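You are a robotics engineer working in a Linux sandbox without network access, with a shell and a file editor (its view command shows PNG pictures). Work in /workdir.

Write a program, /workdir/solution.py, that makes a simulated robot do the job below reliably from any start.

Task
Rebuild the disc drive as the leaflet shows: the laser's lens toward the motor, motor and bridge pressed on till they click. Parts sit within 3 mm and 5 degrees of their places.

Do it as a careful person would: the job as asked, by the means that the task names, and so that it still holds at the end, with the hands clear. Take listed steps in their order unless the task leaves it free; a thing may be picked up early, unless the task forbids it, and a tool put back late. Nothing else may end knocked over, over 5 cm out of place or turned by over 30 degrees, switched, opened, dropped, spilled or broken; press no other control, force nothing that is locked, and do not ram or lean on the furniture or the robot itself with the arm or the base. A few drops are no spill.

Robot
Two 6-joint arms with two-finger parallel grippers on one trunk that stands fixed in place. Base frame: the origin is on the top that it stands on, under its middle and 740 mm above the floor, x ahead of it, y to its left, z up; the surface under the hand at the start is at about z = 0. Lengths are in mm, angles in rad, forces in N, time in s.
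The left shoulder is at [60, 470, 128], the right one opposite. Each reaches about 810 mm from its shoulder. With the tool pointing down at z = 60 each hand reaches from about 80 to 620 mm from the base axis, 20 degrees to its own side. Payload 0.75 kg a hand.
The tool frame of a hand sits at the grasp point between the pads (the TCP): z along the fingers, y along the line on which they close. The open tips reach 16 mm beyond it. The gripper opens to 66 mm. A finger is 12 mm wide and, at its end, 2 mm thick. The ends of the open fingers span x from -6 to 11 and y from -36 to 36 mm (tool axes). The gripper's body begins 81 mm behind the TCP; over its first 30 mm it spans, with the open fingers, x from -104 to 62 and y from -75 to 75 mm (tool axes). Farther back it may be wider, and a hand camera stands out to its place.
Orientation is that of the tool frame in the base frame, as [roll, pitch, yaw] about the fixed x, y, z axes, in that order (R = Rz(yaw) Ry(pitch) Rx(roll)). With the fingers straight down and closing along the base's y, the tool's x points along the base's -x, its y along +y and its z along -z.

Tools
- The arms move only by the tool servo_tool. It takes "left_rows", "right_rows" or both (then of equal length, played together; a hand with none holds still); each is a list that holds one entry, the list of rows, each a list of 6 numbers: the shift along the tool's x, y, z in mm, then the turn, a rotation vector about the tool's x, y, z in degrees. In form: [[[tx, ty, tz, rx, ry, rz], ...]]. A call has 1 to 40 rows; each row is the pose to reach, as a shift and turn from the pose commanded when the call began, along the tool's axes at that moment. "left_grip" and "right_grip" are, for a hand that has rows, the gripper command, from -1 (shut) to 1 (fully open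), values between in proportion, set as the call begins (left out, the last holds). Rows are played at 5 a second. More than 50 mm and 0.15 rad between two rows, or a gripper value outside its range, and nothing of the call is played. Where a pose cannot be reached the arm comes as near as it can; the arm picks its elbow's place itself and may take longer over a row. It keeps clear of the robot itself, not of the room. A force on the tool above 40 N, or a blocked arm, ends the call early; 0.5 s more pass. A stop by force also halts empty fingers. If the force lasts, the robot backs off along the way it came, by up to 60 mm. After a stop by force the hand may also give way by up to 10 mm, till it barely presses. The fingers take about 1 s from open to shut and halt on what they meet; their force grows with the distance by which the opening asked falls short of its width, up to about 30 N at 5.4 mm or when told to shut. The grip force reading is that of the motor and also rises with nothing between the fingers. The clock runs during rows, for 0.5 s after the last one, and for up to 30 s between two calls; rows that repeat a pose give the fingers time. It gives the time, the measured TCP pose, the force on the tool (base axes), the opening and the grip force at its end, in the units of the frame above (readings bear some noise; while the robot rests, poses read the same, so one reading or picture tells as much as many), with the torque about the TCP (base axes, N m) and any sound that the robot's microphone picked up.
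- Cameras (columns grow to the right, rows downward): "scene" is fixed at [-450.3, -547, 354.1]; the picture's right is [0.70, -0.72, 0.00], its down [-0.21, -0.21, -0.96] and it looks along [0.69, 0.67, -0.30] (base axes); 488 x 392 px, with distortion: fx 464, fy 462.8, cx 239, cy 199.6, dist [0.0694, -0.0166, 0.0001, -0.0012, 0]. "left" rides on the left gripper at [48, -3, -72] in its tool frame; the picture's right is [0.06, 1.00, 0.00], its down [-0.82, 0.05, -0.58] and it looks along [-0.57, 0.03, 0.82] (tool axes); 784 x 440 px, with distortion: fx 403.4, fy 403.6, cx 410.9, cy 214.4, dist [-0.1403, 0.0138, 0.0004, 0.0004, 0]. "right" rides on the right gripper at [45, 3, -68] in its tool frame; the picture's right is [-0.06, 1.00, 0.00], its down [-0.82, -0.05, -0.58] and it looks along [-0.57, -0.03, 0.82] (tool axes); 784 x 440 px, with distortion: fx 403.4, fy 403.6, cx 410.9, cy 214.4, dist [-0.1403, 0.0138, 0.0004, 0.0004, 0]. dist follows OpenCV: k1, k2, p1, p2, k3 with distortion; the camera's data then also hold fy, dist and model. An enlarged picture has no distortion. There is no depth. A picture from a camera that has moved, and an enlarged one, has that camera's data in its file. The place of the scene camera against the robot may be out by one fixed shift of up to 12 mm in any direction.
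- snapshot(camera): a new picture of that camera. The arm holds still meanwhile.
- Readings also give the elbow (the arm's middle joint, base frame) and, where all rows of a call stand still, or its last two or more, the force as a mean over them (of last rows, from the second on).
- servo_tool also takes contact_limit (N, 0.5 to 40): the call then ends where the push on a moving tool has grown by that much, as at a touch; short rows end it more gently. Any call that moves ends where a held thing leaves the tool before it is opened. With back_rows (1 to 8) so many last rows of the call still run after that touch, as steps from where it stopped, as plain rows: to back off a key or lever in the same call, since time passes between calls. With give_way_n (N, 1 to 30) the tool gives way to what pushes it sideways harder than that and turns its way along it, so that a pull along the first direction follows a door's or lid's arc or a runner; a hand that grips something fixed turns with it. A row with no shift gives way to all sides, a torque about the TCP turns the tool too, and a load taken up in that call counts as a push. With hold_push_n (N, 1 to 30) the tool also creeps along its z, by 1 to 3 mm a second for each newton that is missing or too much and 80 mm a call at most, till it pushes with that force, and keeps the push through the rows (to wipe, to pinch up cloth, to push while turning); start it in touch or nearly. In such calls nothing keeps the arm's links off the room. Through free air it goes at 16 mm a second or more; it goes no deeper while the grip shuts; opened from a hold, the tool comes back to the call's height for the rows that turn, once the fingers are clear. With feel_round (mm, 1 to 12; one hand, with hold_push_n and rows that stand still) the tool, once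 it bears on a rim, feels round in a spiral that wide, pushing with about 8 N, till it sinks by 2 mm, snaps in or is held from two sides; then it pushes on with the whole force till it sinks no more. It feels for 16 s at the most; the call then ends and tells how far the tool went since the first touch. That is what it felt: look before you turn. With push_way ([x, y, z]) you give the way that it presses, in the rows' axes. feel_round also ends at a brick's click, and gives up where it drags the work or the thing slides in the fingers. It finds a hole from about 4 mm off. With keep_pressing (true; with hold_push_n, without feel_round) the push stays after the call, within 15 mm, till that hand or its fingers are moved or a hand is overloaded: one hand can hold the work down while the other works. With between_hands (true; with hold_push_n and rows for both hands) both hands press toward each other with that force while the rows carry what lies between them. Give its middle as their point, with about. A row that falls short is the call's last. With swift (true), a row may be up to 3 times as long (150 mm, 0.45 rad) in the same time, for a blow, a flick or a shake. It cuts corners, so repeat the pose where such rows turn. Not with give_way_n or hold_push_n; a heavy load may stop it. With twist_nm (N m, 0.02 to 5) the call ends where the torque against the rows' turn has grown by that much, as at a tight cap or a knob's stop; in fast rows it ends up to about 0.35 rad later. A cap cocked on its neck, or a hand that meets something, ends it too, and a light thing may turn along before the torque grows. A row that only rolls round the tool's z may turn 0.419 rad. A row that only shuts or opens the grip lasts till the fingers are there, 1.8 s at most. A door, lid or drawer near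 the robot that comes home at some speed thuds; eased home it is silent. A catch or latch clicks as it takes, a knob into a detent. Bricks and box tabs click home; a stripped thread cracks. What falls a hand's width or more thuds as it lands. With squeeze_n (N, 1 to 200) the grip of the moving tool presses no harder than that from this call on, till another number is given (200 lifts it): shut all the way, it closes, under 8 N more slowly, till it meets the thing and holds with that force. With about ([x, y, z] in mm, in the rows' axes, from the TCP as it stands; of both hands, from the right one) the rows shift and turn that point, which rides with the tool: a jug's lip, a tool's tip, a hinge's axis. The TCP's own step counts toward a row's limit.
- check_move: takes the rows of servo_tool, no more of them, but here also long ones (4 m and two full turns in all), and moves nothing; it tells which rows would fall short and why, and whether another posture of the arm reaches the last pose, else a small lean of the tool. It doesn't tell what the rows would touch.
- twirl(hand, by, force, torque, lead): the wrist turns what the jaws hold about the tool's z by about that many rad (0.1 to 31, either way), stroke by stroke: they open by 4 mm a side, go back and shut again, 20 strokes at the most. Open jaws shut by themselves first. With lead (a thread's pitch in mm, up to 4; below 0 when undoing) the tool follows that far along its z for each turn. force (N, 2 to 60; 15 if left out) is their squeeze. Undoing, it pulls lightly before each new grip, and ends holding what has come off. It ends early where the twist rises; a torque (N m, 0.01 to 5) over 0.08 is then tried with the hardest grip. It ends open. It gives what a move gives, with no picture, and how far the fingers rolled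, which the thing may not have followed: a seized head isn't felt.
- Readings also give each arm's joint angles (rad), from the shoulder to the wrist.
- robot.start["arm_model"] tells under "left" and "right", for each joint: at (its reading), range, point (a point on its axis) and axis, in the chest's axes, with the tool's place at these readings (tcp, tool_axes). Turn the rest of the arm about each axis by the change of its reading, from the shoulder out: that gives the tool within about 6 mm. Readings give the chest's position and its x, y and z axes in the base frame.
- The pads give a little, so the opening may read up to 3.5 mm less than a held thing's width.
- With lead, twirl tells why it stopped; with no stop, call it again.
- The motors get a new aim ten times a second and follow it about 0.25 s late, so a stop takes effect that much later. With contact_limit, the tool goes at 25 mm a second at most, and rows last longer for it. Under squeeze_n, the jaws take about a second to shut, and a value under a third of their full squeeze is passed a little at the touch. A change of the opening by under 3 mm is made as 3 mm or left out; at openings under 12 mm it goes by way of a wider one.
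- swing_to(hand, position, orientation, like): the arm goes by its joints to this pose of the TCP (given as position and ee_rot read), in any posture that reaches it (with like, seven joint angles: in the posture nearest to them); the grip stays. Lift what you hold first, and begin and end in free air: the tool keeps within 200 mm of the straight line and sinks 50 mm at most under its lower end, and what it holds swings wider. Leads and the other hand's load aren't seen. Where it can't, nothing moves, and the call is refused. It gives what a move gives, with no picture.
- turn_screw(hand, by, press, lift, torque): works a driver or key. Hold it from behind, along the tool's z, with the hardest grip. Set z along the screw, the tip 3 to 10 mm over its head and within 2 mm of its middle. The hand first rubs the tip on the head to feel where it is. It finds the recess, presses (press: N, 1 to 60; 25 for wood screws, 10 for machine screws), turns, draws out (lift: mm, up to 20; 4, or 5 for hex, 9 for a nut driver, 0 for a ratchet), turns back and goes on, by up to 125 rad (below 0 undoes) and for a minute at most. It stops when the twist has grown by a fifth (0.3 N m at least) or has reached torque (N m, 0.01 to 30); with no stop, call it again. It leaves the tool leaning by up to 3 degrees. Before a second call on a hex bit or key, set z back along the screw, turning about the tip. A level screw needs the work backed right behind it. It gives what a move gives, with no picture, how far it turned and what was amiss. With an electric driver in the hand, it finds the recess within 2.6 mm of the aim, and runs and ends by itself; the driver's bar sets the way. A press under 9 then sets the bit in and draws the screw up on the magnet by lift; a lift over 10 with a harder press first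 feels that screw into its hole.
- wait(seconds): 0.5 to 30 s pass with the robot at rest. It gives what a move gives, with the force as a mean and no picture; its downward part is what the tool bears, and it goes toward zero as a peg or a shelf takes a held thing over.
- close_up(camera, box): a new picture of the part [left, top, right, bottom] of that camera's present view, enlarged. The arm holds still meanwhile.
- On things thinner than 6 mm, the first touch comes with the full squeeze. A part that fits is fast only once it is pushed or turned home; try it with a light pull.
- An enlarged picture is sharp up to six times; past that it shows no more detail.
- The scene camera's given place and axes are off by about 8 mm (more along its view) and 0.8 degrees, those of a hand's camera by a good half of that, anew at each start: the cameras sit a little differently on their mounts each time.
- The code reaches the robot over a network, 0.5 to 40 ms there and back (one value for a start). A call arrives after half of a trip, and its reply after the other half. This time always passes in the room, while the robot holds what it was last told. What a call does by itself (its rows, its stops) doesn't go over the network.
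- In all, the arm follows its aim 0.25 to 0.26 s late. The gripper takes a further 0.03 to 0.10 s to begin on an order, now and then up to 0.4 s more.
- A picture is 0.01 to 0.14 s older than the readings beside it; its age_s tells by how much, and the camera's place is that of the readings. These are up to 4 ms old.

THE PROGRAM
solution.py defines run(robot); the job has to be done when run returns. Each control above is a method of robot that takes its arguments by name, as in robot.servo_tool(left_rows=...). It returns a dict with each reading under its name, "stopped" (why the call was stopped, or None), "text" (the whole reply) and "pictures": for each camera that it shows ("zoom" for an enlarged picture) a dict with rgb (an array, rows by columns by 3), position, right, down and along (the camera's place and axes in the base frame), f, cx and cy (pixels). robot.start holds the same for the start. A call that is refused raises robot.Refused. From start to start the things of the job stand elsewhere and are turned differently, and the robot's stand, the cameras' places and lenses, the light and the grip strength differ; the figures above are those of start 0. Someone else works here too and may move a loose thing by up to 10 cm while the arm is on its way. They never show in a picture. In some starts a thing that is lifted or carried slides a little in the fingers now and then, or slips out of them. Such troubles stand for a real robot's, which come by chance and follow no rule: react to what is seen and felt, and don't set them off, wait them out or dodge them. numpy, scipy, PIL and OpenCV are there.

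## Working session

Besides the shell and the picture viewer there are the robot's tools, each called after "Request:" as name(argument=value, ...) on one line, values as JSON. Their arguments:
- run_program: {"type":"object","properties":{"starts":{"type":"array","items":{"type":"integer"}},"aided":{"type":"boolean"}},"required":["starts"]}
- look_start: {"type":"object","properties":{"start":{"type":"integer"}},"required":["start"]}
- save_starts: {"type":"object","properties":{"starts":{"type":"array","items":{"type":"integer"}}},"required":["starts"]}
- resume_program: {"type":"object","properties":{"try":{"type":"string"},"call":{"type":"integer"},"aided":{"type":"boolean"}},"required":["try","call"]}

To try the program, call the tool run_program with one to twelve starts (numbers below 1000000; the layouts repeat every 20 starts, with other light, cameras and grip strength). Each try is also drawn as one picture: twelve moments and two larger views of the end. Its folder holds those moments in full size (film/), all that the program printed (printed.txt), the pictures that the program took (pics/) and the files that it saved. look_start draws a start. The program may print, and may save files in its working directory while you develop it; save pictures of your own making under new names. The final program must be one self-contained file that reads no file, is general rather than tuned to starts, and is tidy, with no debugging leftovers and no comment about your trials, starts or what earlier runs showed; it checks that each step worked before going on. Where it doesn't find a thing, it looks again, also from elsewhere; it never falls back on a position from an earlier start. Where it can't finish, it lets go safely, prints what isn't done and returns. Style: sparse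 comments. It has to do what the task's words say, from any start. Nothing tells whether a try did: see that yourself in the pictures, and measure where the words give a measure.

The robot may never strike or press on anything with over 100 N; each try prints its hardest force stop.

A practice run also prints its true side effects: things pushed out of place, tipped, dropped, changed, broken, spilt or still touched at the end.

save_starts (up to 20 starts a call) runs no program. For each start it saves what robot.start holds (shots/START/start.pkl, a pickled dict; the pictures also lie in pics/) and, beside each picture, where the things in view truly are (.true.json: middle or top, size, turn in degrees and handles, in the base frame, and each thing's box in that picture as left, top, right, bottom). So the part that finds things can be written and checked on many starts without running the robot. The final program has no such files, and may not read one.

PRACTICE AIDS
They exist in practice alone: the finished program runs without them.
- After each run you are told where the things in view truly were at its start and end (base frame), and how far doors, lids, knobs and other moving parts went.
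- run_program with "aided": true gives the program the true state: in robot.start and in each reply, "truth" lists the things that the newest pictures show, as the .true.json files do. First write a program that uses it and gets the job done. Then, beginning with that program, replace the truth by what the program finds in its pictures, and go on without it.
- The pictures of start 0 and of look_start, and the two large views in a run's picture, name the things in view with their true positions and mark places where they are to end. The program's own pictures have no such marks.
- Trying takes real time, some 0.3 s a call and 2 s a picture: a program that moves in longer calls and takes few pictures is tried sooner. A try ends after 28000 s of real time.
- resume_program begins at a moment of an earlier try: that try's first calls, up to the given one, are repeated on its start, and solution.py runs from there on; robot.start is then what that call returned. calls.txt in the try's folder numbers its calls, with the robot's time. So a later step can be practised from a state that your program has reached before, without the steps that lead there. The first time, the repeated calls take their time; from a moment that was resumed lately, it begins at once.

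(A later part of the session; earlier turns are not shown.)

```bash
cd /workdir; cat src/b_parts.py src/c_arm.py
```

```text
from a_vision import *

# ---------------------------------------------------------------- the drive
# The bench frame lies on the table under the middle of the chassis, x toward the leaflet.
# A part's own frame lies in the middle of its underside, with the bench's axes once it is fitted.

FLOOR, STANDS, DECK_LEVEL, TOWER_TOP = 11.3, 16.0, 23.2, 50.0
POSTS = [(48, 42), (-48, 42), (48, 2), (-48, 2)]
PINS = {"small gear": (-15.5, -46), "large gear": (-46, -46)}
SIDES = (-1, 1)


def span(side, a, b):
    return sorted((side * a, side * b))


def loop(corners):
    return list(zip(corners, corners[1:] + corners[:1]))


def oblong(x0, x1, y0, y1, z):
    return loop([(x0, y0, z), (x1, y0, z), (x1, y1, z), (x0, y1, z)])


def chassis_shape(with_board):
    solids = [(-75, 75, -85, 85, 8, FLOOR, GREY), (73, 75, -85, 85, FLOOR, 20, DARK), (-75, -72, -85, 85, 8, 24, DARK),
              (24, 68, -78, -24, FLOOR, 12.8, GREEN), (48, -58, 9.9, 12.8, 25.5, GREY)]
    rings = []
    for s in SIDES:
        solids += [(-72, 75, *span(s, 83, 85), FLOOR, 20, DARK), (-31.8, -8.2, *span(s, 72.5, 82.9), FLOOR, TOWER_TOP, DARK),
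                   (-20, s * 77.6, 2.4, TOWER_TOP, 57.4, DARK)]
        rings += [(-20, s * 77.6, 1, 59)]
        for t in SIDES:
            solids += [(*span(t, 75.6, 83.7), *span(s, 50, 93.7), 8, 14, DARK), (*span(t, 45, 75.6), *span(s, 85.6, 93.7), 8, 14, DARK)]
    solids += [(x, y, 2.45, FLOOR, 30, GREY) for x, y in POSTS] + [(x, y, 1.9, FLOOR, 23.3, GREY) for x, y in PINS.values()]
    rings += [(x, y, 1, 32) for x, y in POSTS] + [(x, y, 0.8, 25.3) for x, y in PINS.values()]
    if with_board:
        solids += [(-150, 150, -340, 340, 0, 8, BOARD), (-50, 139, 14.5, 8, 15.5, DARK)]
        solids += [(x - 4, x + 4, 195, 265, 8, STANDS, DARK) for x in (-84, -16)] + [(56, 114, y - 4, y + 4, 8, STANDS, DARK) for y in (168, 272)]
    return Shape(solids, rings=rings)


def gear_shape(teeth, root, tip, paint):
    corners = [(spin(360 * k / teeth) @ [r, y, 5]).tolist() for k in range(teeth)
               for r, y in ((root, -1.15), (tip, -0.55), (tip, 0.55), (root, 1.15))]
    return Shape([(0, 0, 7, 5, 17, paint)], [(0, 0, root + 0.5, 0, 4.9, paint)], [(0, 0, 2.45, 16.3)], loop(corners), 0.8)


CHASSIS, BENCH = chassis_shape(False), chassis_shape(True)


class Kind:
    """A sort of part. grips: (direction of closing in degrees, width); tips: fingertip heights to try;
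    period: the turn after which it looks the same (0 if it is round); size: its radius seen from above."""

    def __init__(self, name, shape, size, grips, tips, period=0, count=1, squeeze=200):
        self.name, self.shape, self.size = name, shape, size
        self.grips, self.tips, self.period, self.count, self.squeeze = grips, tips, period, count, squeeze
        self.round = period < 90
        self.large = size > 25
        self.depths = (0, -2, 2, -4, 4, -6, 6) if self.large else (0, -2, 2)

    def phases(self, T):
        """A gear's pose for each way that its teeth may stand."""
        return [T @ pose(spin(a)) for a in (range(0, self.period, 4) if 0 < self.period < 90 else [0])]


DAMPER = Kind("damper", Shape([(0, 0, 7, 0, 12, YELLOW)], rings=[(0, 0, 3.75, 12), (0, 0, 3.75, 0)], step=0.8),
              8, [(0, 14)], (3.5, 5.5), count=4, squeeze=5)
SMALL_GEAR = Kind("small gear", gear_shape(18, 10.5, 12.5, RED), 12, [(0, 14)], (8.5, 10.5), period=20)
LARGE_GEAR = Kind("large gear", gear_shape(30, 17, 19, WHITE), 18, [(0, 14)], (8.5, 10.5), period=12)
DECK = Kind("deck", Shape(
    [(-56, 56, -28, 28, 0, 3.75, DARK), (-20, 0, 16.6, 3.75, 8.75, WHITE)] + [(-37.8, 40.1, *span(s, 25.6, 28), 3.75, 10.55, DARK) for s in SIDES],
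    [(0, 44, *span(s, 20.3, 23.8), 5, 8, DARK) for s in SIDES] + [(10.45, 39.9, *span(s, 16.35, 19.6), 3.75, 7.26, WHITE) for s in SIDES]
    + [(-20, 0, 14.75, 3.75, 8.77, DARK), (10.45, 13.7, -19.6, 19.6, 3.75, 7.26, WHITE), (36.5, 39.9, -19.6, 19.6, 3.75, 7.26, WHITE)],
    [(s * 48, t * 20, 3.1, 3.75) for s in SIDES for t in SIDES] + [(-20, 0, 14.75, 8.76)],
    oblong(13.7, 36.5, -16.35, 16.35, 7.3) + [((x, -18, 8.8), (x, 18, 8.8)) for x in (10.45, 39.9)], 1.5),
    28, [(90, 56)], (1.0, 3.5), period=360)
MOTOR = Kind("motor", Shape(
    [(0, 0, 13.15, 0, 12.55, BRASS), (0, 0, 13.55, 12.55, 15.85, DARK)], [(0, 0, 7.35, 15.85, 17, DARK), (0, 0, 4, 17, 19.8, DARK)],
    [(0, 0, 7.38, 15.95)], step=1), 14, [(0, 27)], (7.5, 9.5))
LASER = Kind("laser block", Shape(
    [(-10.82, 10.82, -15.85, 15.85, 0, 14.8, GREY)], [(2.95, 10.66, -13.15, 13.15, 14.8, 15.1, ORANGE), (-5.1, 0, 4.4, 14.8, 15.3, BLUE)],
    [(-5.1, 0, 4.58, 15.5)], oblong(2.95, 10.66, -13.15, 13.15, 15.3), 1), 15, [(0, 22), (90, 32)], (7.5, 9.0), period=360)
BRIDGE = Kind("bridge", Shape(
    [(-20, 20, -85, 85, 0, 6.3, BLUE)] + [(*span(s, 17.75, 20), -68, 68, 6.3, 11.4, BLUE) for s in SIDES],
    rings=[(0, s * 77.6, 3, 6.3) for s in SIDES], step=1.5, bores=[(0, 22.3, 11.95, 0, 6.3)]), 26, [(0, 40)], (1.0, 3.5), period=360)
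CLAMP = Kind("disc clamp", Shape(
    [(0, 0, 10.9, 0, 6.1, WHITE), (0, 0, 15.2, 6.1, 8.7, WHITE), (0, 0, 9, 8.7, 19.7, WHITE)], [(0, 0, 6.05, 19.7, 20, DARK)],
    [(0, 0, 6.08, 20.3)], step=1), 15, [(0, 18)], (11.5, 13.5))
KINDS = [DAMPER, SMALL_GEAR, LARGE_GEAR, DECK, MOTOR, LASER, BRIDGE, CLAMP]


class Seat:
    """Where a part goes. depth: how far it sinks from first touch; base: the seat of the part that carries it;
    clicks: it has to be pressed home."""

    def __init__(self, kind, place, depth, base=None, clicks=False):
        self.kind, self.T, self.depth, self.base, self.clicks = kind, pose(p=place), depth, base, clicks
        self.part = None


def leaflet_steps():
    deck = Seat(DECK, (0, 22, DECK_LEVEL), 9)
    bridge = Seat(BRIDGE, (-20, 0, TOWER_TOP), 9, clicks=True)
    return [Seat(DAMPER, (x, y, FLOOR), 20.7) for x, y in POSTS] + [
        Seat(SMALL_GEAR, (*PINS["small gear"], FLOOR), 14), Seat(LARGE_GEAR, (*PINS["large gear"], FLOOR), 14), deck,
        Seat(MOTOR, (-20, 22, DECK_LEVEL + 3.75), 5, deck, clicks=True), Seat(LASER, (25.1, 22, DECK_LEVEL + 3.75), 5, deck), bridge,
        Seat(CLAMP, (-20, 22, TOWER_TOP - 1), 7.5, bridge)]
from a_vision import *

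# ---------------------------------------------------------------- arms

UPPER_ARM, FOREARM, HAND = np.array([59.5, 0.0, 300.0]), 300.0, 199.7
LOWEST = np.array([-3.0, -1.7, 0.55, -2.0, 0.25, -2.98])
HIGHEST = np.array([3.0, 1.16, 2.95, 2.0, 2.14, 2.98])
STIFFNESS = np.array([300.0, 300, 300, 110, 110, 110])
SCATTER = np.array([1.2, 2.0, 3.0, 2.0, 2.5, 3.0]) * 1e-3


class Trouble(Exception):
    """A step that did not work."""


def about_y(a):
    c, s = np.cos(a), np.sin(a)
    return np.array([[c, 0, s], [0, 1, 0], [-s, 0, c]])


def about_z(a):
    c, s = np.cos(a), np.sin(a)
    return np.array([[c, -s, 0], [s, c, 0], [0, 0, 1]])


def downward(yaw, lean=0.0):
    """Fingers down, the camera looking toward yaw, the tips leaning that way (degrees)."""
    return spin(yaw) @ about_y(-np.radians(lean)) @ np.diag([-1.0, 1.0, -1.0])


def levers(q):
    """The loads on the shoulder and the elbow, about 1 at full stretch."""
    outer = np.sin(q[1] + q[2])
    return (UPPER_ARM @ [np.cos(q[1]), 0, np.sin(q[1])] + FOREARM * outer) / 500, outer


def note(*words):  #dev
    print(len(globals().get("LOG", ())) - 1, *words)  #dev
#dev
#dev
class Arm:
    """One arm, in the coordinates of its own readings. Its commands lead each joint by that joint's friction."""

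    def __init__(self, robot, side):
        self.robot, self.side = robot, side
        self.shoulder = np.array([60.0, 470.0 if side == "left" else -470.0, 128.0])
        self.take(robot.start)
        self.command = self.forward(self.q - [0, 0.010, 0.004, 0, 0, 0])
        self.way = np.zeros(6)
        self.band = np.zeros((6, 2))
        self.band_doubt = np.array([np.diag([4e-3, h]) ** 2 for h in (7e-4, 2.5e-3, 1.5e-3, 7e-4, 7e-4, 7e-4)])
        self.sounds = []

    def links(self, q):
        """The elbow, the wrist and the tool's pose."""
        R = about_z(q[0]) @ about_y(q[1])
        elbow = self.shoulder + R @ UPPER_ARM
        R = R @ about_y(q[2])
        wrist = elbow + FOREARM * R[:, 2]
        R = R @ about_z(q[3]) @ about_y(q[4]) @ about_z(q[5])
        return elbow, wrist, pose(R, wrist + HAND * R[:, 2])

    def forward(self, q):
        return self.links(q)[2]

    def joints(self, T):
        w = T[:3, 3] - HAND * T[:3, 2] - self.shoulder
        upper, d = np.linalg.norm(UPPER_ARM), np.linalg.norm(w)
        bend = np.arccos(np.clip((d * d - upper ** 2 - FOREARM ** 2) / (2 * upper * FOREARM), -1, 1))
        skew = np.arctan2(UPPER_ARM[0], UPPER_ARM[2])
        rise = np.arctan2(np.hypot(w[0], w[1]), w[2]) - np.arctan2(FOREARM * np.sin(bend), upper + FOREARM * np.cos(bend))
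        waist = np.arctan2(w[1], w[0])
        R = (about_z(waist) @ about_y(rise + bend)).T @ T[:3, :3]
        return np.array([waist, rise - skew, bend + skew, np.arctan2(R[1, 2], R[0, 2]),
                         np.arccos(np.clip(R[2, 2], -1, 1)), np.arctan2(R[2, 1], -R[2, 0])])

    def lead(self, q):
        """How far the command has to be ahead of each joint: sag, and friction that grows with the load."""
        inner, outer = levers(q)
        middle = np.array([0, -20 * inner, -9 * outer, 0, 0, 0]) * 1e-3 + self.band[:, 0]
        half = np.array([2.3, 13.5 * inner, 6.5 * outer, 1.5, 2.2, 1.5]) * 1e-3 + self.band[:, 1]
        return middle + self.way * np.maximum(half, 0)

    def take(self, reply):
        self.read = pose(Rotation.from_euler("xyz", reply[self.side + "_ee_rot"]).as_matrix(), reply[self.side + "_position"])
        self.q = self.joints(self.read)
        self.opening = reply[self.side + "_opening"]
        self.grip_force = reply[self.side + "_grasp_force"]
        self.force = np.array(reply[self.side + "_ft_force"])
        self.stopped = reply.get("stopped")

    def _rows(self, aims):
        rows, last = [], np.zeros(3)
        for T in inv(self.command) @ np.array(aims):
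            turn = Rotation.from_matrix(T[:3, :3]).as_rotvec()
            last = min(turn, turn - 2 * np.pi * unit(turn), key=lambda v: np.linalg.norm(v - last))
            rows.append(np.r_[T[:3, 3], np.degrees(last)].round(4).tolist())
        return {self.side + "_rows": [rows]}

    def allows(self, path):
        """Whether the arm stays clear of the robot itself along these joint places."""
        aims = self._subdivided([self.forward(q) for q in path])
        try:
            return "short" not in self.robot.check_move(**self._rows(aims[::-1 - len(aims) // 40][::-1]))["text"]
        except self.robot.Refused:
            return False

    def play(self, aims, **options):
        """Sends commanded poses as they are; True if nothing stopped it."""
        try:
            reply = self.robot.servo_tool(**self._rows(aims), **options)
        except self.robot.Refused as refusal:
            raise Trouble("a move was refused: %s" % refusal)
        self.take(reply)
        self.command = self.read if self.stopped else aims[-1]
        if not self.stopped and "out of reach" in reply["text"]:
            self.stopped, self.command = "out of reach", self.forward(self.q + self.lead(self.q))
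        self.sounds += re.findall("snap|click|pop", str(reply.get("heard")))
        if reply.get("heard"): note("heard", reply["heard"])  #dev
        return not self.stopped

    def follow(self, path, learn=True, **options):
        """Goes through these joint places."""
        aims, q, turned_joints = [], self.q, np.zeros(6, bool)
        for goal in path:
            going = np.abs(goal - q) > 2.5e-4
            self.way = np.where(going, np.sign(goal - q), self.way)
            q, turned_joints = np.where(going, goal, q), turned_joints | going
            aims.append(self.forward(q + self.lead(q)))
        aims = self._subdivided(aims)
        before = self.q
        for k in range(0, len(aims), 20):
            if not self.play(aims[k:k + 20], **options):
                return False
        if learn:
            self._learn(np.linalg.norm(q - before), q - self.q, turned_joints)
        return True

    def _subdivided(self, aims):
        rows, last = [], self.command
        for T in aims:
            x = gap(T, last)
            n = 1 + int(max(np.linalg.norm(x[:3]) / 48, np.linalg.norm(x[3:]) / 0.145))
            rows += [moved(last, x * k / n) for k in range(1, n + 1)]
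            last = T
        return rows

    def _learn(self, travel, miss, turned_joints):
        """A small Kalman filter per joint for the middle and the half width of its dead band."""
        for j in range(6):
            self.band_doubt[j] += np.diag([(0.008 * travel) ** 2 + 9e-4 ** 2, (0.001 * travel) ** 2 + 1e-4 ** 2])
            if turned_joints[j]:
                h = np.array([1.0, self.way[j]])
                gain = self.band_doubt[j] @ h / (h @ self.band_doubt[j] @ h + SCATTER[j] ** 2)
                self.band[j] += gain * np.clip(miss[j], -0.015, 0.015)
                self.band_doubt[j] -= np.outer(gain, h @ self.band_doubt[j])

    def route(self, stops, pace, start=None):
        """Joint places through the stops, swinging round the shoulder and eased in and out; pace is in mm a row, for each leg."""
        knots = [self.read if start is None else start] + list(stops)
        Q = np.array([self.joints(T) for T in knots])
        P = np.array([T[:3, 3] for T in knots]) - self.shoulder
        polar = np.c_[np.hypot(P[:, 0], P[:, 1]), np.unwrap(np.arctan2(P[:, 1], P[:, 0])), P[:, 2]]
        rows = np.maximum(np.linalg.norm(np.diff(P, axis=0), axis=1) / pace, np.abs(np.diff(Q, axis=0)).max(1) / 0.12)
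        marks = np.r_[0, np.cumsum(rows + 1e-6)]
        path, done = [], 0.0
        while done < marks[-1]:
            done = min(marks[-1], done + min(1.0, 0.35 + done, 0.15 + 0.5 * (marks[-1] - done)))
            R = self.forward([np.interp(done, marks, column) for column in Q.T])[:3, :3]
            r, a, z = (np.interp(done, marks, column) for column in polar.T)
            path.append(self.joints(pose(R, self.shoulder + [r * np.cos(a), r * np.sin(a), z])))
        return path + path[-1:]

    def glide(self, stops, pace=35.0, **options):
        return self.follow(self.route(stops, pace), **options)

    def land(self, T, within=0.7, tries=3):
        """Comes to rest at T with every joint turning as it does on the way down, so that the way on down is true."""
        q = self.joints(T)
        run = q - self.joints(raised(T, 9))
        run = np.where(run > -1e-3, 1, -1) * np.maximum(np.abs(run), 0.006)
        for _ in range(tries):
            far = int(np.linalg.norm(gap(self.forward(q - run), self.read)[:3]) / 14)
            start = [self.q + (q - run - self.q) * (k + 1) / (far + 1) for k in range(far)]
            if not self.follow(start + [q - k * run for k in (1, 1, 0.66, 0.33, 0, 0)]):
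                return False
            miss = gap(T, self.read)
            if np.hypot(*miss[:2]) < within and abs(miss[2]) < 1.6:
                break
        return True

    def carry_on(self, shift, pace, **options):
        """Shifts the command, which keeps its lead."""
        n = 1 + int(np.linalg.norm(shift[:3]) / pace)
        return self.play([moved(self.command, shift * min(k / n, 1)) for k in range(1, n + 2)], **options)

    def grip(self, opening, rows=6, **options):
        """Sets the fingers (mm; 0 shuts them) while the arm holds still."""
        return self.play([self.command] * rows, **{self.side + "_grip": float(np.clip(opening / 33 - 1, -1, 1))}, **options)
```

```bash
cd /workdir; cat src/d_hand.py src/e_world.py
```

```text
from b_parts import *
from c_arm import *

# ---------------------------------------------------------------- hands and their cameras

TIP = np.array([2.8, 0.0, 16.0])
MODEL_NOISE = np.linalg.inv(belief(0.6, 0.2))


def finger_edges(opening):
    lines = []
    for s in SIDES:
        inner, outer, far, near_root, far_root = [(x, s * (opening / 2 + y), z) for x, y, z in (
            (7.64, 0.09, 16), (7.64, 1.65, 16), (-2.06, -0.13, 15.5), (13.66, 14.66, -14), (-20.14, 4.94, -34))]
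        lines += [(outer, near_root), (inner, far), (far, far_root), (inner, outer)]
    return Shape(lines=lines, step=1.0)


def hand_solids(opening, stroke=0.0):
    """A finger over its closing stroke, its root, the camera and the body, as half spaces n . (x, |y|, z) <= d."""
    def box(x0, x1, y0, y1, z0, z1):
        return [(-1, 0, 0, -x0), (1, 0, 0, x1), (0, -1, 0, -y0), (0, 1, 0, y1), (0, 0, -1, -z0), (0, 0, 1, z1)]
    w = opening / 2
    finger = [(0, 0, 1, 16), (0, 0, -1, 81), (0, -1, -0.1, stroke - w - 1.5), (0, 1, 0.434, w + 8.6), (1, 0, 0.2, 10.9), (-1, 0, 0.365, 7.9)]
    planes = np.array([finger, box(-35, 24.5, w + 3.5, w + 25, -81, -42.5), box(25, 80, -27, 27, -100, -56),
                       box(-104, 62, -75, 75, -150, -81)], float)
    return planes / np.linalg.norm(planes[..., :3], axis=-1, keepdims=True)


class View:
    """A picture with the camera's and the tool's pose in the bench frame."""

    def __init__(self, picture, camera, tool):
        self.picture, self.camera, self.tool = picture, camera, tool
        self.back = inv(camera)
        self.anchored, self.height_doubt = False, 3.0

    def shows(self, P, margin=3):
        return self.picture.shows(apply(self.back, P).reshape(-1, 3), margin)

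    def occluders(self, things):
        return [(thing.kind.shape, self.back @ thing.T, 0.6) for thing in things]


class Hand(Arm):
    """An arm in the bench frame. What it sees of the bench calibrates its joints; its fingers calibrate its camera."""

    def __init__(self, robot, side):
        super().__init__(robot, side)
        first = Picture(robot.start["pictures"][side])
        self.given_mount = self.mount = inv(self.read) @ first.given
        self.finger_fits = []
        u, v = np.meshgrid(np.arange(1.5, first.width, 4), np.arange(1.5, first.height, 4))
        self.rays = first.rays(np.dstack([u, v])).reshape(*u.shape, 3)
        self.cast, self.open_picture = first.cast, first
        first.covered = self._cover(first)
        # The bench's pose, the joints' offsets, the tool's offset, and the give of shoulder and elbow.
        self.expected = np.r_[275.0, np.zeros(19)]
        self.spread = np.r_[90, 90, 4, np.radians([0.3, 0.3, 2] + [2.2] * 6), [1.5] * 3, np.radians([0.5] * 3 + [0.8] * 2)]
        self.x, self.covariance = self.expected.copy(), np.diag(self.spread ** 2)
        self.sightings = []
        self.anchor, self.residual = np.eye(4), np.zeros(6)
        self.barred = []

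    def offsets(self, q, x):
        return x[6:12] + np.r_[0, x[18:] * levers(q), 0, 0, 0]

    def model(self, q, x):
        return inv(moved(np.eye(4), x[:6])) @ self.forward(q + self.offsets(q, x)) @ moved(np.eye(4), x[12:18]) @ self.mount

    def local(self, camera):
        """What the last sighting showed beyond the model; it holds only nearby."""
        return self.residual * np.exp(-np.sum((gap(camera, self.anchor) * [1, 1, 1, 150, 150, 150]) ** 2) / 150 ** 2)

    def camera(self):
        C = self.model(self.q, self.x)
        return moved(C, self.local(C))

    def tool(self):
        return self.camera() @ inv(self.mount)

    def from_base(self):
        return inv(moved(np.eye(4), self.x[:6]))

    def posture(self, T):
        """The joint readings at which the tool is at T, or None if it can't get there."""
        C = T @ self.mount
        C = moved(C, -self.local(C))
        wanted = moved(np.eye(4), self.x[:6]) @ C @ inv(moved(np.eye(4), self.x[12:18]) @ self.mount)
        true = self.joints(wanted)
        q = true - self.offsets(true - self.offsets(true, self.x), self.x)
        return q if true[2] > 0.3 and (q > LOWEST).all() and (q < HIGHEST).all() else None

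    def reading(self, T):
        q = self.posture(T)
        if q is None:
            raise Trouble("a pose is out of reach")
        return self.forward(q)

    def bear(self, force, point):
        """Bears straight down with so many newtons at a point of the tool. The joints are soft, so each is led by its share."""
        heights = jacobian(lambda q: apply(self.model(q, self.x) @ inv(self.mount), point)[2:], self.q)[0]
        torques = -force * heights / 1000
        self.way = np.clip(torques, -1, 1)
        last, aim = self.command, self.forward(self.q + self.lead(self.q) + torques / STIFFNESS)
        n = 1 + int(np.linalg.norm(gap(aim, last)[:3]) / 6)
        return self.play([moved(last, gap(aim, last) * min(k / n, 1)) for k in range(1, n + 3)])

    def bar(self, T):
        """Keeps later plans away from a pose that could not be reached."""
        self.barred += [q for q in [self.posture(T)] if q is not None]

    def doubt(self):
        """The covariance of the camera's pose."""
        C = self.model(self.q, self.x)
        J = jacobian(lambda x: gap(self.model(self.q, x), C), self.x)
        return 2 * J @ self.covariance @ J.T + MODEL_NOISE

    def viewpoint(self, target, R, distance, above=16.0):
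        """The tool pose with orientation R that shows the target so many degrees above the picture's middle."""
        ray = np.array([0, -np.sin(np.radians(above)), np.cos(np.radians(above))])
        return pose(R, target - R @ apply(self.mount, ray * distance))

    def look(self, things=(), holding=None):
        """Takes a picture; things may hide the bench, and so may the held (kind, pose in the tool frame)."""
        picture = Picture(self.robot.snapshot(camera=self.side)["pictures"][self.side])
        self.read = picture.given @ inv(self.given_mount)
        self.q = self.joints(self.read)
        if len(self.finger_fits) < 3 and self.opening > 60:
            self._find_fingers(picture)
        picture.covered = self._cover(picture)
        picture.balance(self.cast)
        self.cast = picture.cast
        others = [(thing.kind.shape, inv(self.camera()) @ thing.T, 1.0) for thing in things]
        if holding:
            others.append((holding[0].shape, inv(self.mount) @ holding[1], 1.5))
        anchored = self._find_bench(picture, others)
        view = View(picture, self.camera(), self.tool())
        view.anchored, view.height_doubt = anchored, min(np.sqrt(self.doubt()[2, 2]), 4.0)
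        return view

    def _find_fingers(self, picture):
        edges, guess, prior = finger_edges(self.opening), inv(self.given_mount), belief(6, 0.3)
        starts = [inv(self.mount)] if self.finger_fits else [
            locate(picture, edges, moved(guess, np.r_[0, 0, d, 0, 0, 0]), prior, 50, tries=2).T for d in (-12, -6, 0, 6, 12)]
        fit = max((refine(picture, edges, T, guess, prior, scales=(10, 6, 4, 2.5, 1.8)) for T in starts), key=lambda f: f.score)
        note("fingers", self.side, round(fit.score, 2), inv(fit.T)[:3, 3].round(2))  #dev
        if fit.score > 0.72:
            self.finger_fits.append((fit.score, gap(inv(fit.T), self.given_mount)))
            scores, shifts = zip(*self.finger_fits)
            self.mount = moved(self.given_mount, np.average(shifts, 0, np.array(scores) ** 12))

    def _cover(self, picture):
        covered = np.zeros(self.rays.shape[:2], bool)
        for s in SIDES:
            eye, d = self.mount[:3, 3] * [1, s, 1], self.rays @ self.mount[:3, :3].T * [1, s, 1]
            for planes in hand_solids(self.opening)[:2]:
                rate = d @ planes[:, :3].T
                t = (planes[:, 3] - planes[:, :3] @ eye) / rate
                covered |= np.where(rate < 0, t, 0).max(-1) < np.where(rate > 0, t, np.inf).min(-1)
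        covered = cv2.resize(np.uint8(covered), (picture.width, picture.height), interpolation=cv2.INTER_NEAREST)
        return cv2.dilate(covered, np.ones((9, 9))) > 0

    def _find_bench(self, picture, others):
        guess = inv(self.camera())
        A = jacobian(lambda x: gap(inv(moved(inv(guess), x)), guess), np.zeros(6))
        doubt = A @ self.doubt() @ A.T
        prior = np.linalg.inv(doubt)
        shift = np.sqrt(np.trace(doubt[:2, :2]))
        pixels = shift * picture.f / max(guess[2, 3], 150)
        if pixels > 22 and picture.shows(apply(guess, CHASSIS.cloud)).mean() < 0.3:
            return False
        if pixels > 22:
            fit = self._search_chassis(picture, guess, min(2.5 * shift, 170))
            if fit.score > 0.45:
                fit = refine(picture, BENCH, fit.T, guess, prior / 4, others, (3, 1.8))
        elif pixels > 2:
            fit = locate(picture, BENCH, guess, prior, min(3 * pixels, 45), others, tries=2)
        else:
            fit = refine(picture, BENCH, guess, guess, prior, others)
        if len(self.sightings) < 5 or fit.score < 0.6:
            shaken = shake(picture, BENCH, fit.T if fit.count else guess, others, 8 if len(self.sightings) < 5 or fit.score < 0.45 else 2)
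            if shaken.score > fit.score + 0.04:
                note("shaken", round(fit.score, 2), round(shaken.score, 2))  #dev
                fit = fittest([fit, refine(picture, BENCH, shaken.T, guess, prior / 4, others, (3, 1.8))])
        note("bench", self.side, round(pixels, 1), round(fit.score, 2), fit.count, gap(inv(fit.T), inv(guess))[:3].round(1))  #dev
        if fit.score < 0.45 or fit.count < 60:
            return False
        A = jacobian(lambda x: gap(inv(moved(inv(fit.T), x)), fit.T), np.zeros(6))
        H = A.T @ fit.information @ A
        sighting = (self.q, inv(fit.T), H @ np.linalg.inv(np.eye(6) + MODEL_NOISE @ H))
        self.sightings.append(sighting)
        self._calibrate()
        if fit.score > 0.6 and fit.count > 400 and np.linalg.norm(gap(inv(fit.T), self.model(self.q, self.x))[:3]) > 4:
            note("recalibrating")  #dev
            self.sightings = [(q, seen, W / 50) for q, seen, W in self.sightings[-5:-1]] + [sighting]
            self._calibrate()
        self.anchor = self.model(self.q, self.x)
        self.residual = gap(inv(fit.T), self.anchor)
        return True

    def _search_chassis(self, picture, guess, reach):
        starts = [guess]
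        for reach in (reach, 12):
            middle = starts[0]
            poses = [middle @ pose(spin(a)) for a in (-9, -4.5, 0, 4.5, 9)]
            poses = [moved(T, np.r_[T[:3, 3] * k, 0, 0, 0]) for T in poses for k in (0, -0.07, 0.07)]
            starts = [T for _, T in match(picture, CHASSIS, poses, reach)[:3]]
        fits = [locate(picture, CHASSIS, T, belief(20, 5), 14, tries=1) for T in starts]
        return max((refine(picture, CHASSIS, f.T, f.T, belief(20, 5), scales=(8, 5, 3, 1.8)) for f in fits), key=lambda f: f.score)

    def _calibrate(self):
        for _ in range(4 if len(self.sightings) < 6 else 1):
            H = np.diag(self.spread ** -2.0)
            g = H @ (self.x - self.expected)
            for q, seen, W in self.sightings[:6] + self.sightings[6:][-30:]:
                miss = gap(self.model(q, self.x), seen)
                J = jacobian(lambda x: gap(self.model(q, x), seen), self.x)
                if len(self.sightings) > 5:
                    W = W / (1 + miss @ W @ miss / 40)
                H += J.T @ W @ J
                g += J.T @ W @ miss
            self.covariance = np.linalg.inv(H)
            self.x = self.x - self.covariance @ g
from d_hand import *

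# ---------------------------------------------------------------- finding things

AREA = (-320, 230, -490, 430)
LEAFLET_FOOT, LEAFLET_SLOPE, LEAFLET_HEIGHT = 170.0, 193 / 265, 265.0


class Thing:
    def __init__(self, kind, T, quality=0.0):
        self.kind, self.T, self.quality = kind, T, quality
        self.merit = self.edges = self.colours = 0.0
        self.seat, self.failures = None, 0

    def middle(self):
        return apply(self.T, self.kind.shape.centre)

    def cloud(self):
        return apply(self.T, self.kind.shape.cloud)


def better(*things):
    return max(things, key=lambda t: t.quality)


def levelled(kind, T):
    """For a round part, the same pose with its y axis level; the right way up if both ends are alike."""
    if kind is DAMPER and T[2, 2] < 0:
        T = T @ pose(rot([np.pi, 0, 0]), 2 * kind.shape.centre)
    if kind.period == 0 and tilt(T) > 3:
        T = T @ pose(about_z(np.arctan2(T[2, 1], T[2, 0])))
    return T


def rests(kind, upright):
    """Orientations in which a part may be found."""
    if upright:
        return [spin(a) for a in ([0] if kind.round else range(0, 360, 10 if kind.large else 15))]
    if kind.large:
        return [spin(a) @ rot(np.radians(v)) for a in range(0, 360, 10) for v in ((12, 0, 0), (-12, 0, 0), (0, 8, 0), (0, -8, 0))]
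    tipped = lambda way, angle: spin(way) @ about_y(np.radians(angle))
    if kind.round:
        angles = (30, 90) if kind is DAMPER else (18, 36, 65, 90, 125)
        return [tipped(w, a) for a in angles for w in range(0, 360, 20)] + [tipped(0, 180)]
    return ([tipped(w, 24) @ spin(a) for w in range(0, 360, 60) for a in range(0, 360, 20)] + [tipped(w, 180) for w in range(0, 360, 20)]
            + [tipped(w, 90) @ spin(a) for w in range(0, 360, 20) for a in range(0, 360, 90)])


class World:
    """What is known of the things on the bench."""

    def __init__(self):
        self.things = []
        self.duds = []
        self.leaflet_ys = np.arange(-300.0, 301, 15)

    def others(self, thing):
        return [t for t in self.things if t is not thing]

    def ground(self, P, without=None):
        """The height of the table, the fixture or a fitted part under each point."""
        above = np.c_[np.reshape(P, (-1, 3))[:, :2], np.full(np.size(P) // 3, 200.0)]
        drop = np.minimum(BENCH.cast(above, -UP)[1], 200)
        for thing in self.others(without):
            if thing.seat:
                drop = np.minimum(drop, thing.kind.shape.cast(apply(inv(thing.T), above), -thing.T[2, :3])[1])
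        return 200 - drop

    def leaflet(self):
        z, y = np.meshgrid(np.arange(0, LEAFLET_HEIGHT + 1, 15), self.leaflet_ys)
        return np.c_[LEAFLET_FOOT + LEAFLET_SLOPE * z.ravel(), y.ravel(), z.ravel()]

    def trim_leaflet(self, view):
        """The leaflet does not stand where the table shows behind its foot."""
        y, z = np.meshgrid(self.leaflet_ys, [15, 25, 35.0])
        green = view.picture.paints(apply(view.back, np.dstack([LEAFLET_FOOT + LEAFLET_SLOPE * z, y, z])))[..., TABLE]
        self.leaflet_ys = self.leaflet_ys[(green.min(0) < 0.7) | (np.abs(self.leaflet_ys) < 120)]

    def spots(self, view, kind, inside):
        """Places in the picture that have about a part's colours and size, the likeliest first."""
        cell, level = 2.5, 10 + kind.shape.centre[2]
        if not hasattr(view, "plan"):
            x, y = np.meshgrid(np.arange(*AREA[:2], cell), np.arange(*AREA[2:], cell), indexing="ij")
            view.floor = np.dstack([x, y, np.full_like(x, 15)])
            view.plan = view.picture.paints(apply(view.back, view.floor))
        paints = np.unique(kind.shape.paint)
        blob = np.zeros(view.plan.shape[:2], np.float32)
        for group, size in [(paints, kind.size)] + [([p], kind.size / 2) for p in paints if p == ORANGE]:
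            seen = np.minimum(view.plan[..., group].sum(-1), 1).astype(np.float32)
            inner, outer = (cv2.GaussianBlur(seen, (0, 0), k * size / cell) for k in (0.45, 1.5))
            blob = np.maximum(blob, inner - outer)
        peaks = (blob > 0.22) & (blob >= cv2.dilate(blob, np.ones((int(kind.size / cell) * 2 + 1,) * 2)))
        P = view.floor[peaks][np.argsort(-blob[peaks])]
        eye = view.camera[:3, 3]
        P = eye + (P - eye) * (level - eye[2]) / (15 - eye[2])
        on_leaflet = (P[:, 0] > LEAFLET_FOOT + 8) & (np.abs(P[:, 1:2] - self.leaflet_ys).min(1) < 10)
        in_chassis = (np.abs(P[:, :2]) < [88, 98]).all(1)
        return P[~on_leaflet & (inside | ~in_chassis) & (np.linalg.norm(P - eye, axis=1) < 520)]

    def rested(self, view, kind, T, level):
        """T moved along the line of sight until the part lies on that level."""
        ray = apply(T, kind.shape.centre) - view.camera[:3, 3]
        return pose(T[:3, :3], T[:3, 3] + ray * (level - apply(T, kind.shape.cloud)[:, 2].min()) / ray[2])

    def judge(self, view, kind, T, prior, others, thorough=False):
        """Fits a part from a guess (bench frame). Its quality counts both edges and colours."""
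        guess, prior = view.back @ T, turned(prior, view.back)
        fits = [refine(view.picture, kind.shape, G, G, prior, others, (9, 5, 3, 1.8)) for G in kind.phases(guess)]
        if thorough:
            guess = guess if kind.period == 360 else fittest(fits).T
            fits.append(locate(view.picture, kind.shape, guess, prior, 14, others, 2, kind.depths))
        fit = fittest(fits)
        if fit.count < 20:
            return Thing(kind, T)
        thing = Thing(kind, levelled(kind, view.camera @ fit.T))
        thing.merit, thing.edges, thing.colours = fit.merit, fit.score, max(match(view.picture, kind.shape, [fit.T], 0)[0][0], 0)
        thing.quality = thing.edges * np.sqrt(thing.colours) - np.interp(tilt(thing.T), [6, 12, 90, 180], [0, 0.04, 0.08, 0.2])
        return thing

    def hiders(self, view, without=None):
        return view.occluders(t for t in self.others(without) if t.seat) + [(CHASSIS, view.back, -1.0)]

    def recognise(self, view, kind, spot, reach, without=None, passes=(True, False)):
        """The part of that kind that best explains the picture within reach of the spot: upright, or else tipped."""
        others = self.hiders(view, without)
        best = Thing(kind, pose(p=spot))
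        for upright in passes:
            poses = [view.back @ pose(R, spot - R @ kind.shape.centre) for R in rests(kind, upright)]
            ranked = [(s, T) for s, T in match(view.picture, kind.shape, poses, reach) if s > 0.2]
            for k, (_, T) in enumerate(ranked[:(1 if kind.round else 3) if upright else 5]):
                if kind.large:
                    T = match(view.picture, kind.shape, [T @ pose(spin(a)) for a in range(-6, 7, 2)], 8)[0][1]
                T = view.camera @ T
                around = apply(T, kind.shape.centre) + kind.size * np.array([[0, 0, 0], [1, 0, 0], [-1, 0, 0], [0, 1, 0], [0, -1, 0]])
                levels = np.unique(self.ground(around, without).round())[:3]
                for level in np.unique(np.r_[levels, [STANDS] * kind.large]) if upright else levels[:1]:
                    prior = belief([6, 6, view.height_doubt + 0.7], [1, 1, 10]) if upright else belief([6, 6, 4], 15)
                    best = better(best, self.judge(view, kind, self.rested(view, kind, T, level), prior, others))
            if kind.large and best.edges > 0.3 and best.quality < 0.62:
                best = better(best, self.slid(view, best, others))
            if kind.period == 360 and best.quality > 0.15:
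                best = better(best, self.judge(view, kind, best.T, belief(5, 4), others, thorough=True))
            if best.quality > 0.7:
                break
        return best

    def slid(self, view, thing, others):
        """A long part looks much the same when shifted along its length or turned end for end, so those are tried too."""
        kind = thing.kind
        length = np.ptp(kind.shape.cloud, axis=0)[:2]
        along, prior = np.eye(3)[np.argmax(length)], turned(belief(4, 3), view.back)
        guesses = [view.back @ thing.T @ pose(spin(a), d * along) for a in (0, 180) for d in np.arange(-0.3, 0.31, 0.04) * length.max()]
        fit = fittest(refine(view.picture, kind.shape, G, G, prior, others, (10, 5, 2)) for G in guesses)
        return self.judge(view, kind, view.camera @ fit.T, belief(4, 3), others)

    def settled(self, view, thing, without=None):
        """A slight tilt is hard to see, so a part that fits about as well lying level is taken to be level."""
        kind, T = thing.kind, thing.T
        if tilt(T) > 10:
            return thing
        R = rot(unit(np.cross(T[:3, 2], UP)) * np.radians(tilt(T))) @ T[:3, :3]
        level = pose(R, thing.middle() - R @ kind.shape.centre)
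        floors = np.r_[0, 8, FLOOR, STANDS if kind.large else 8, self.ground(thing.middle(), without)]
        floor = floors[np.argmin(np.abs(floors - level[2, 3]))]
        doubt = view.height_doubt if abs(floor - level[2, 3]) < 3 + view.height_doubt else None
        level = self.judge(view, kind, self.rested(view, kind, level, floor) if doubt else level,
                           belief([4, 4, doubt or 4], [0.4, 0.4, 5]), self.hiders(view, without), thorough=True)
        return level if level.merit > thing.merit - 0.07 else thing

    def review(self, view, without=None):
        """Forgets the loose parts that are plainly no longer where they were."""
        for thing in self.others(without):
            if thing.seat or not view.shows(thing.cloud()[::5], 10).all() or np.linalg.norm(thing.middle() - view.camera[:3, 3]) > 400:
                continue
            outline, bare = (Outline(view.picture, thing.kind.shape, view.back @ thing.T, hiders) for hiders in (
                view.occluders(self.others(thing)) + [(CHASSIS, view.back, 0.0)], ()))
            if len(outline.P) > 0.8 * len(bare.P) and match(view.picture, thing.kind.shape, [view.back @ thing.T], 10)[0][0] < 0.15:
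                note("gone", thing.kind.name, describe(thing))  #dev
                self.things.remove(thing)

    def notice(self, view, inside=False):
        """Adds the missing parts that the picture shows."""
        self.trim_leaflet(view)
        for upright in (True, False):
            for kind in self.missing():
                for spot in self.spots(view, kind, inside)[:kind.count + (4 if upright else 2)]:
                    if any(t.quality > (0.55 if upright else 0.45) and self.covers(t, spot) for t in self.things):
                        continue
                    if any(k is kind and np.linalg.norm(spot - p) < 15 for k, p in self.duds):
                        continue
                    thing = self.recognise(view, kind, spot, 45 if kind.large else 8, passes=[upright])
                    if thing.quality > 0.3: note("  spot", kind.name, spot.round(), describe(thing))  #dev
                    if thing.quality > 0.38:
                        self.add(self.settled(view, thing))

    @staticmethod
    def covers(thing, point):
        local = np.abs(apply(inv(thing.T), point) - thing.kind.shape.centre)
        return (local < np.ptp(thing.kind.shape.cloud, axis=0) / 2 + 5).all()

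    def add(self, thing):
        rivals = [t for t in self.things if self.covers(t, thing.middle()) or self.covers(thing, t.middle())]
        rivals = [t for t in rivals if not t.seat or t.kind is thing.kind]
        if any(t.seat or t.quality >= thing.quality for t in rivals):
            return
        self.things = [t for t in self.things if t not in rivals] + [thing]
        same = sorted((t for t in self.things if t.kind is thing.kind), key=lambda t: (not t.seat, -t.quality))
        self.things = [t for t in self.things if t not in same[thing.kind.count:]]

    def missing(self, least=0.5):
        return [k for k in sorted(KINDS, key=lambda k: not k.large) if sum(t.kind is k and (t.quality > least or bool(t.seat)) for t in self.things) < k.count]


def describe(t):  #dev
    return "%s yaw %.1f tilt %.1f q %.2f (e %.2f m %.2f c %.2f)" % (t.T[:3, 3].round(1), np.degrees(np.arctan2(t.T[1, 0], t.T[0, 0])), tilt(t.T), t.quality, t.edges, t.merit, t.colours)  #dev
```

```bash
cd /workdir; cat src/f_plan.py
```

```text
from e_world import *

# ---------------------------------------------------------------- planning

LEANS = (0, 10, -10, 17, -17, 24, -24, 31, -31, 38, -38)
ROOMY = 7.0
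ELBOW_LIMIT = 520.0
PARKS = {"left": (330, 340, 230), "right": (230, -400, 250)}
CORNERS = np.array([(x, y, z) for x0, x1, y1, z in ((25, 80, 27, -56), (-104, 62, 75, -81)) for x in (x0, x1) for y in (-y1, y1)], float)


def column(middle, radius, bottom, top):
    a, z = np.meshgrid(np.arange(0, 2 * np.pi, 9 / radius), np.arange(top, bottom - 1, -16))
    return np.c_[middle[0] + radius * np.cos(a.ravel()), middle[1] + radius * np.sin(a.ravel()), z.ravel()]


def thinned(P, cell=2.5):
    return P[np.unique(np.floor(P / cell) @ [1e6, 1e3, 1], return_index=True)[1]]


def box_planes(kind, G):
    """The box round a part that lies at G, as half spaces."""
    normals = np.vstack([G[:3, :3].T, -G[:3, :3].T])
    return np.c_[normals, (apply(G, kind.shape.cloud) @ normals.T).max(0)]


def depth_in(solids, P):
    """About how far the nearest point is outside the convex solids."""
    if not len(P):
        return 99.0
    return float((np.tensordot(P, solids[..., :3], (1, 2)) - solids[..., 3]).max(2).min())


def grip_pose(yaw, lean, tip):
    """The tool's pose in the frame of the part that it holds."""
    R = downward(yaw, lean)
    return pose(R, tip * UP - R @ TIP)


def backed(T, distance):
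    return T @ pose(p=(0, 0, -distance))


class Plan:
    """A way to carry a part: the tool's pose at the pick, and the part's pose at the other end."""

    def __init__(self, cost, hand, width, pick, goal):
        self.cost, self.hand, self.width, self.pick, self.goal = cost, hand, width, pick, goal


class Space:
    """The room that a hand has, with one thing left out."""

    def __init__(self, world, hand, without=None):
        self.world, self.hand, self.without = world, hand, without
        base = hand.from_base()
        self.shoulder = apply(base, hand.shoulder)
        self.mast = apply(base, np.zeros(3))
        idle = apply(base, PARKS["right" if hand.side == "left" else "left"])
        clouds = [BENCH.cloud[BENCH.cloud[:, 2] > 9], world.leaflet(), column(self.mast, 60, 0, 420), column(self.shoulder, 50, 80, 220),
                  column(self.shoulder, 110, 0, 80), column(idle, 90, idle[2] + 60, idle[2] + 250)]
        self.cloud = thinned(np.vstack(clouds + [t.cloud() for t in world.others(without)]))

    def clearance(self, T, opening, stroke=0.0, load=None, cloud=None):
        """Millimetres between the hand, with its load, and anything else."""
        cloud = self.cloud if cloud is None else cloud
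        P = (cloud - T[:3, 3]) @ T[:3, :3]
        P = P[(np.abs(P - [-10, 0, -50]) < [130, 110, 130]).all(1)]
        solids = hand_solids(opening, stroke)
        folded = np.c_[P[:, 0], np.abs(P[:, 1]), P[:, 2]]
        near = (np.abs(P[:, :2]) < [60, 80]).all(1)
        room = min(depth_in(solids[:2], folded[near]), depth_in(solids[2:], folded[P[:, 2] < -30]) - 4, apply(T, CORNERS)[:, 2].min() - 12)
        return room if load is None else min(room, depth_in(load[None], P))

    def footing(self, T, opening, stroke):
        """The height of the fingertips over what is under them."""
        tips = apply(T, [(x, s * (opening / 2 + y), 16) for x in (-4.5, 10.2) for s in SIDES for y in (4.2, -stroke)])
        return (tips[:, 2] - self.world.ground(tips, self.without)).min()

    def cramped(self, q):
        """Whether the forearm is at the mast, or the elbow at the wall on the left."""
        elbow, wrist, _ = self.hand.links(q + self.hand.offsets(q, self.hand.x))
        return np.hypot(*np.linspace(elbow, wrist, 5)[:, :2].T).min() < 115 or apply(self.hand.from_base(), elbow)[1] > ELBOW_LIMIT

    def strain(self, T):
        """How awkward a pose is for the arm; infinite if it is out of reach or the arm has no room."""
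        q = self.hand.posture(T)
        if q is None or self.cramped(q) or any((np.abs(q - barred) < 0.15).all() for barred in self.hand.barred):
            return np.inf
        margin = np.minimum(q - LOWEST, HIGHEST - q)
        return 12 * np.maximum(0.2 - margin, 0).sum() + 6 * max(1.1 - q[2], 0) + 0.3 * abs(q[5])

    def cost(self, T, opening, stroke, headroom):
        """Grows as a pose gets tight or awkward."""
        strain = self.strain(T)
        if np.isfinite(strain):
            strain = max(strain, self.strain(raised(T, headroom)) - 1)
        if not np.isfinite(strain):
            return np.inf
        room = self.clearance(T, opening, stroke)
        footing = self.footing(T, opening, stroke)
        return strain + max(ROOMY - room, 0) + 6 * max(1 - room, 0) + 2 * max(2 - footing, 0) + 6 * max(-footing, 0)

    def ascent(self, E, height):
        """Stops that take the fingertips from E up to that height: straight up as far as the arm reaches, then drawing in or out."""
        rise = max(height + 16 - E[2, 3], 0)
        top, inward = raised(E, rise), unit((self.shoulder - E[:3, 3]) * [1, 1, 0])
        if rise == 0 or self.hand.posture(top) is not None:
            return [top]
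        lower = [raised(E, z) for z in np.arange(rise - 10, 0, -10)]
        drawn = [pose(top[:3, :3], top[:3, 3] + d * inward) for d in (25, -25, 50, -50, 80, -80, 120)]
        lower, drawn = ([S for S in stops if self.hand.posture(S) is not None][:1] for stops in (lower, drawn))
        return (lower or [E]) + drawn

    def way(self, T, opening, load=None, pace=35.0):
        """Joint places that lead to T: straight up, across at the lowest safe height, and straight down."""
        hand, here = self.hand, self.hand.tool()
        far = np.linalg.norm((T - here)[:2, 3])
        hub = self.shoulder + 330 * unit(-self.shoulder * [1, 1, 0] + [100, 0, 0])
        best, most = None, -4.0
        for height, via in [(h, False) for h in (0, 50, 70, 90, 115, 150)] + [(h, True) for h in (110, 160, 210)]:
            if height == 0 and far > 25 and min(here[2, 3], T[2, 3]) < 62:
                continue
            middle = [pose(downward(np.degrees(np.arctan2(*(hub - self.shoulder)[1::-1]))), [*hub[:2], height])] * via
            postures = [hand.posture(S) for S in self.ascent(here, height) + middle + self.ascent(T, height)[::-1] + [T]]
            if any(q is None for q in postures[1:]):
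                continue
            stops = [hand.read if q is None else hand.forward(q) for q in postures]
            across = hand.route(stops[1:-1], 20.0, start=stops[0])
            if any(((q < LOWEST - 0.04) | (q > HIGHEST + 0.04)).any() or self.cramped(q) for q in across[4:]):
                continue
            room = min(self.clearance(hand.model(q, hand.x) @ inv(hand.mount), opening, 0, load) for q in across)
            if room > most:
                path = hand.route(stops, np.minimum(pace, [18.0] + [pace] * (len(stops) - 2) + [18.0]))
                if hand.allows(path):
                    best, most = path, room
            if most > (14 if far > 25 else 1):
                break
        if best is None:
            hand.bar(T)
            raise Trouble("there is no free way")
        return best


def grips(kind):
    """(yaw in the part's frame, width) of each way to close on a part."""
    if kind.round:
        return [(yaw, kind.grips[0][1]) for yaw in range(0, 360, 15)]
    return [(way + turn, width) for way, width in kind.grips for turn in (90, 270)]


def open_for(width):
    return min(width + 14, 66)


def loosened(width):
    return min(width + 7, 64)


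def plan_carry(world, hands, thing, goals, active, leans=LEANS, keep=None):
    """The cheapest way to carry a thing to one of the goals. goals(grip in the part's frame) gives (extra cost, pose) pairs.
    keep is a tool pose that the hand in use is already near."""
    kind, best = thing.kind, Plan(np.inf, None, 0, None, None)
    own = thinned(thing.cloud())
    for hand in sorted(hands, key=lambda h: h is not active):
        space = Space(world, hand, thing)
        for lean in leans:
            for k, tip in enumerate(kind.tips):
                base = 0.09 * abs(lean) + 0.7 * k + 1.0 * (hand is not active)
                if base >= best.cost:
                    continue
                picks = []
                for yaw, width in grips(kind):
                    grip = grip_pose(yaw, lean, tip + 5 * np.sin(np.radians(abs(lean))))
                    T, opening = thing.T @ grip, open_for(width)
                    if T[2, 2] > -0.7 or hand.posture(backed(T, 45)) is None:
                        continue
                    cost = base + space.cost(T, opening, (opening - width) / 2, 40) + 12 * abs(T[2, 1])
                    if keep is not None and hand is active:
                        cost += min(np.linalg.norm(gap(T, keep)[3:]) * 8, 2.0) - 2.0
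                    if cost < best.cost and space.clearance(T, opening, cloud=own) > 0.5:
                        picks.append((cost, yaw, width, grip, T))
                for cost, yaw, width, grip, T in sorted(picks, key=lambda p: p[0])[:1 if kind.round and tilt(thing.T) < 10 else 6]:
                    for extra, goal in goals(grip):
                        if cost + extra < best.cost:
                            place = goal @ grip
                            total = cost + extra + space.cost(place, loosened(width), 4, 45) + 0.25 * np.linalg.norm(gap(place, T)[3:])
                            if total < best.cost:
                                best = Plan(total, hand, width, T, goal)
    return best


def seat_goals(seat):
    turns = range(0, 360, 15) if seat.kind.round else [0]
    return lambda grip: [(0.0, seat.T @ pose(spin(a))) for a in turns]


def resting_goals(world, thing):
    """Free places on the board, with the part as near upright as the grip allows."""
    kind = thing.kind
    x, y = np.meshgrid(np.arange(-110.0, 111, 20), np.arange(-310.0, 311, 20))
    spots = np.c_[x.ravel(), y.ravel()]
    taken = np.vstack([BENCH.cloud[BENCH.cloud[:, 2] > 9]] + [t.cloud() for t in world.others(thing)])[::4, :2]
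    room = np.linalg.norm(spots[:, None] - taken, axis=2).min(1) - kind.shape.radius
    room[(np.abs(spots) < [90, 100]).all(1)] = -99
    worth = np.minimum(room, 45) - 0.08 * np.linalg.norm(spots - [-20, np.copysign(200, thing.T[1, 3])], axis=1)
    spots = spots[np.argsort(-worth)[:2]]

    def goals(grip):
        found = []
        for lean in (0, 20, -20, 34, -34):
            for yaw in range(0, 360, 30):
                R = downward(yaw, lean) @ grip[:3, :3].T
                slope = tilt(pose(R))
                rights = slope < 33 or slope < tilt(thing.T) - 45
                if rights or abs(slope - tilt(thing.T)) < 15:
                    cost, low = 0.06 * abs(lean) + (0.1 * slope if rights else 25), (kind.shape.cloud @ R[2]).min()
                    found += [(cost + 0.4 * k, pose(R, np.r_[spot - (R @ kind.shape.centre)[:2], 8 - low])) for k, spot in enumerate(spots)]
        return sorted(found, key=lambda pair: pair[0])[:48]
    return goals


class Survey:
    """Chooses views that show what has not been seen yet, nearest to a place first."""

    def __init__(self, world, focus, spread):
        x, y = np.meshgrid(np.arange(*AREA[:2], 25.0), np.arange(*AREA[2:], 25.0))
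        self.world, self.P = world, np.c_[x.ravel(), y.ravel(), np.full(x.size, 12.0)]
        behind = (self.P[:, 0] > LEAFLET_FOOT) & (np.abs(self.P[:, 1]) < 130)
        self.worth = ~behind / (1 + (np.linalg.norm(self.P[:, :2] - focus[:2], axis=1) / spread) ** 4)

    def shown(self, picture, camera):
        C = apply(inv(camera), self.P)
        ray = self.P - camera[:3, 3]
        far = np.linalg.norm(ray, axis=1)
        return picture.shows(C, 22) * np.clip((480 - far) / 100, 0, 1) * np.clip((-ray[:, 2] / far - 0.5) / 0.2, 0, 1)

    def saw(self, view):
        self.worth *= 1 - 0.9 * self.shown(view.picture, view.camera)

    def next_view(self, hands, active):
        best = (0.0, None, None)
        chosen = np.argsort(-self.worth)[:120]
        targets = thinned(self.P[chosen], 70)
        for hand in hands:
            space, views = Space(self.world, hand), []
            for target in targets:
                outward = np.degrees(np.arctan2(*(target - space.shoulder)[1::-1]))
                for turn in (0, 50, -50, 100, -100, 160):
                    for lean in (-14, 8):
                        T = hand.viewpoint(target, downward(outward + turn, lean), 270, 14)
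                        gain = self.worth @ self.shown(hand.open_picture, T @ hand.mount)
                        views.append((gain * (1.0 if hand is active else 0.6) * (1 - abs(turn) / 900), T))
            for gain, T in sorted(views, key=lambda pair: -pair[0]):
                if gain <= best[0]:
                    break
                if space.strain(T) < 4 and space.clearance(T, 66) > 25:
                    best = (gain, hand, T)
        return best
```

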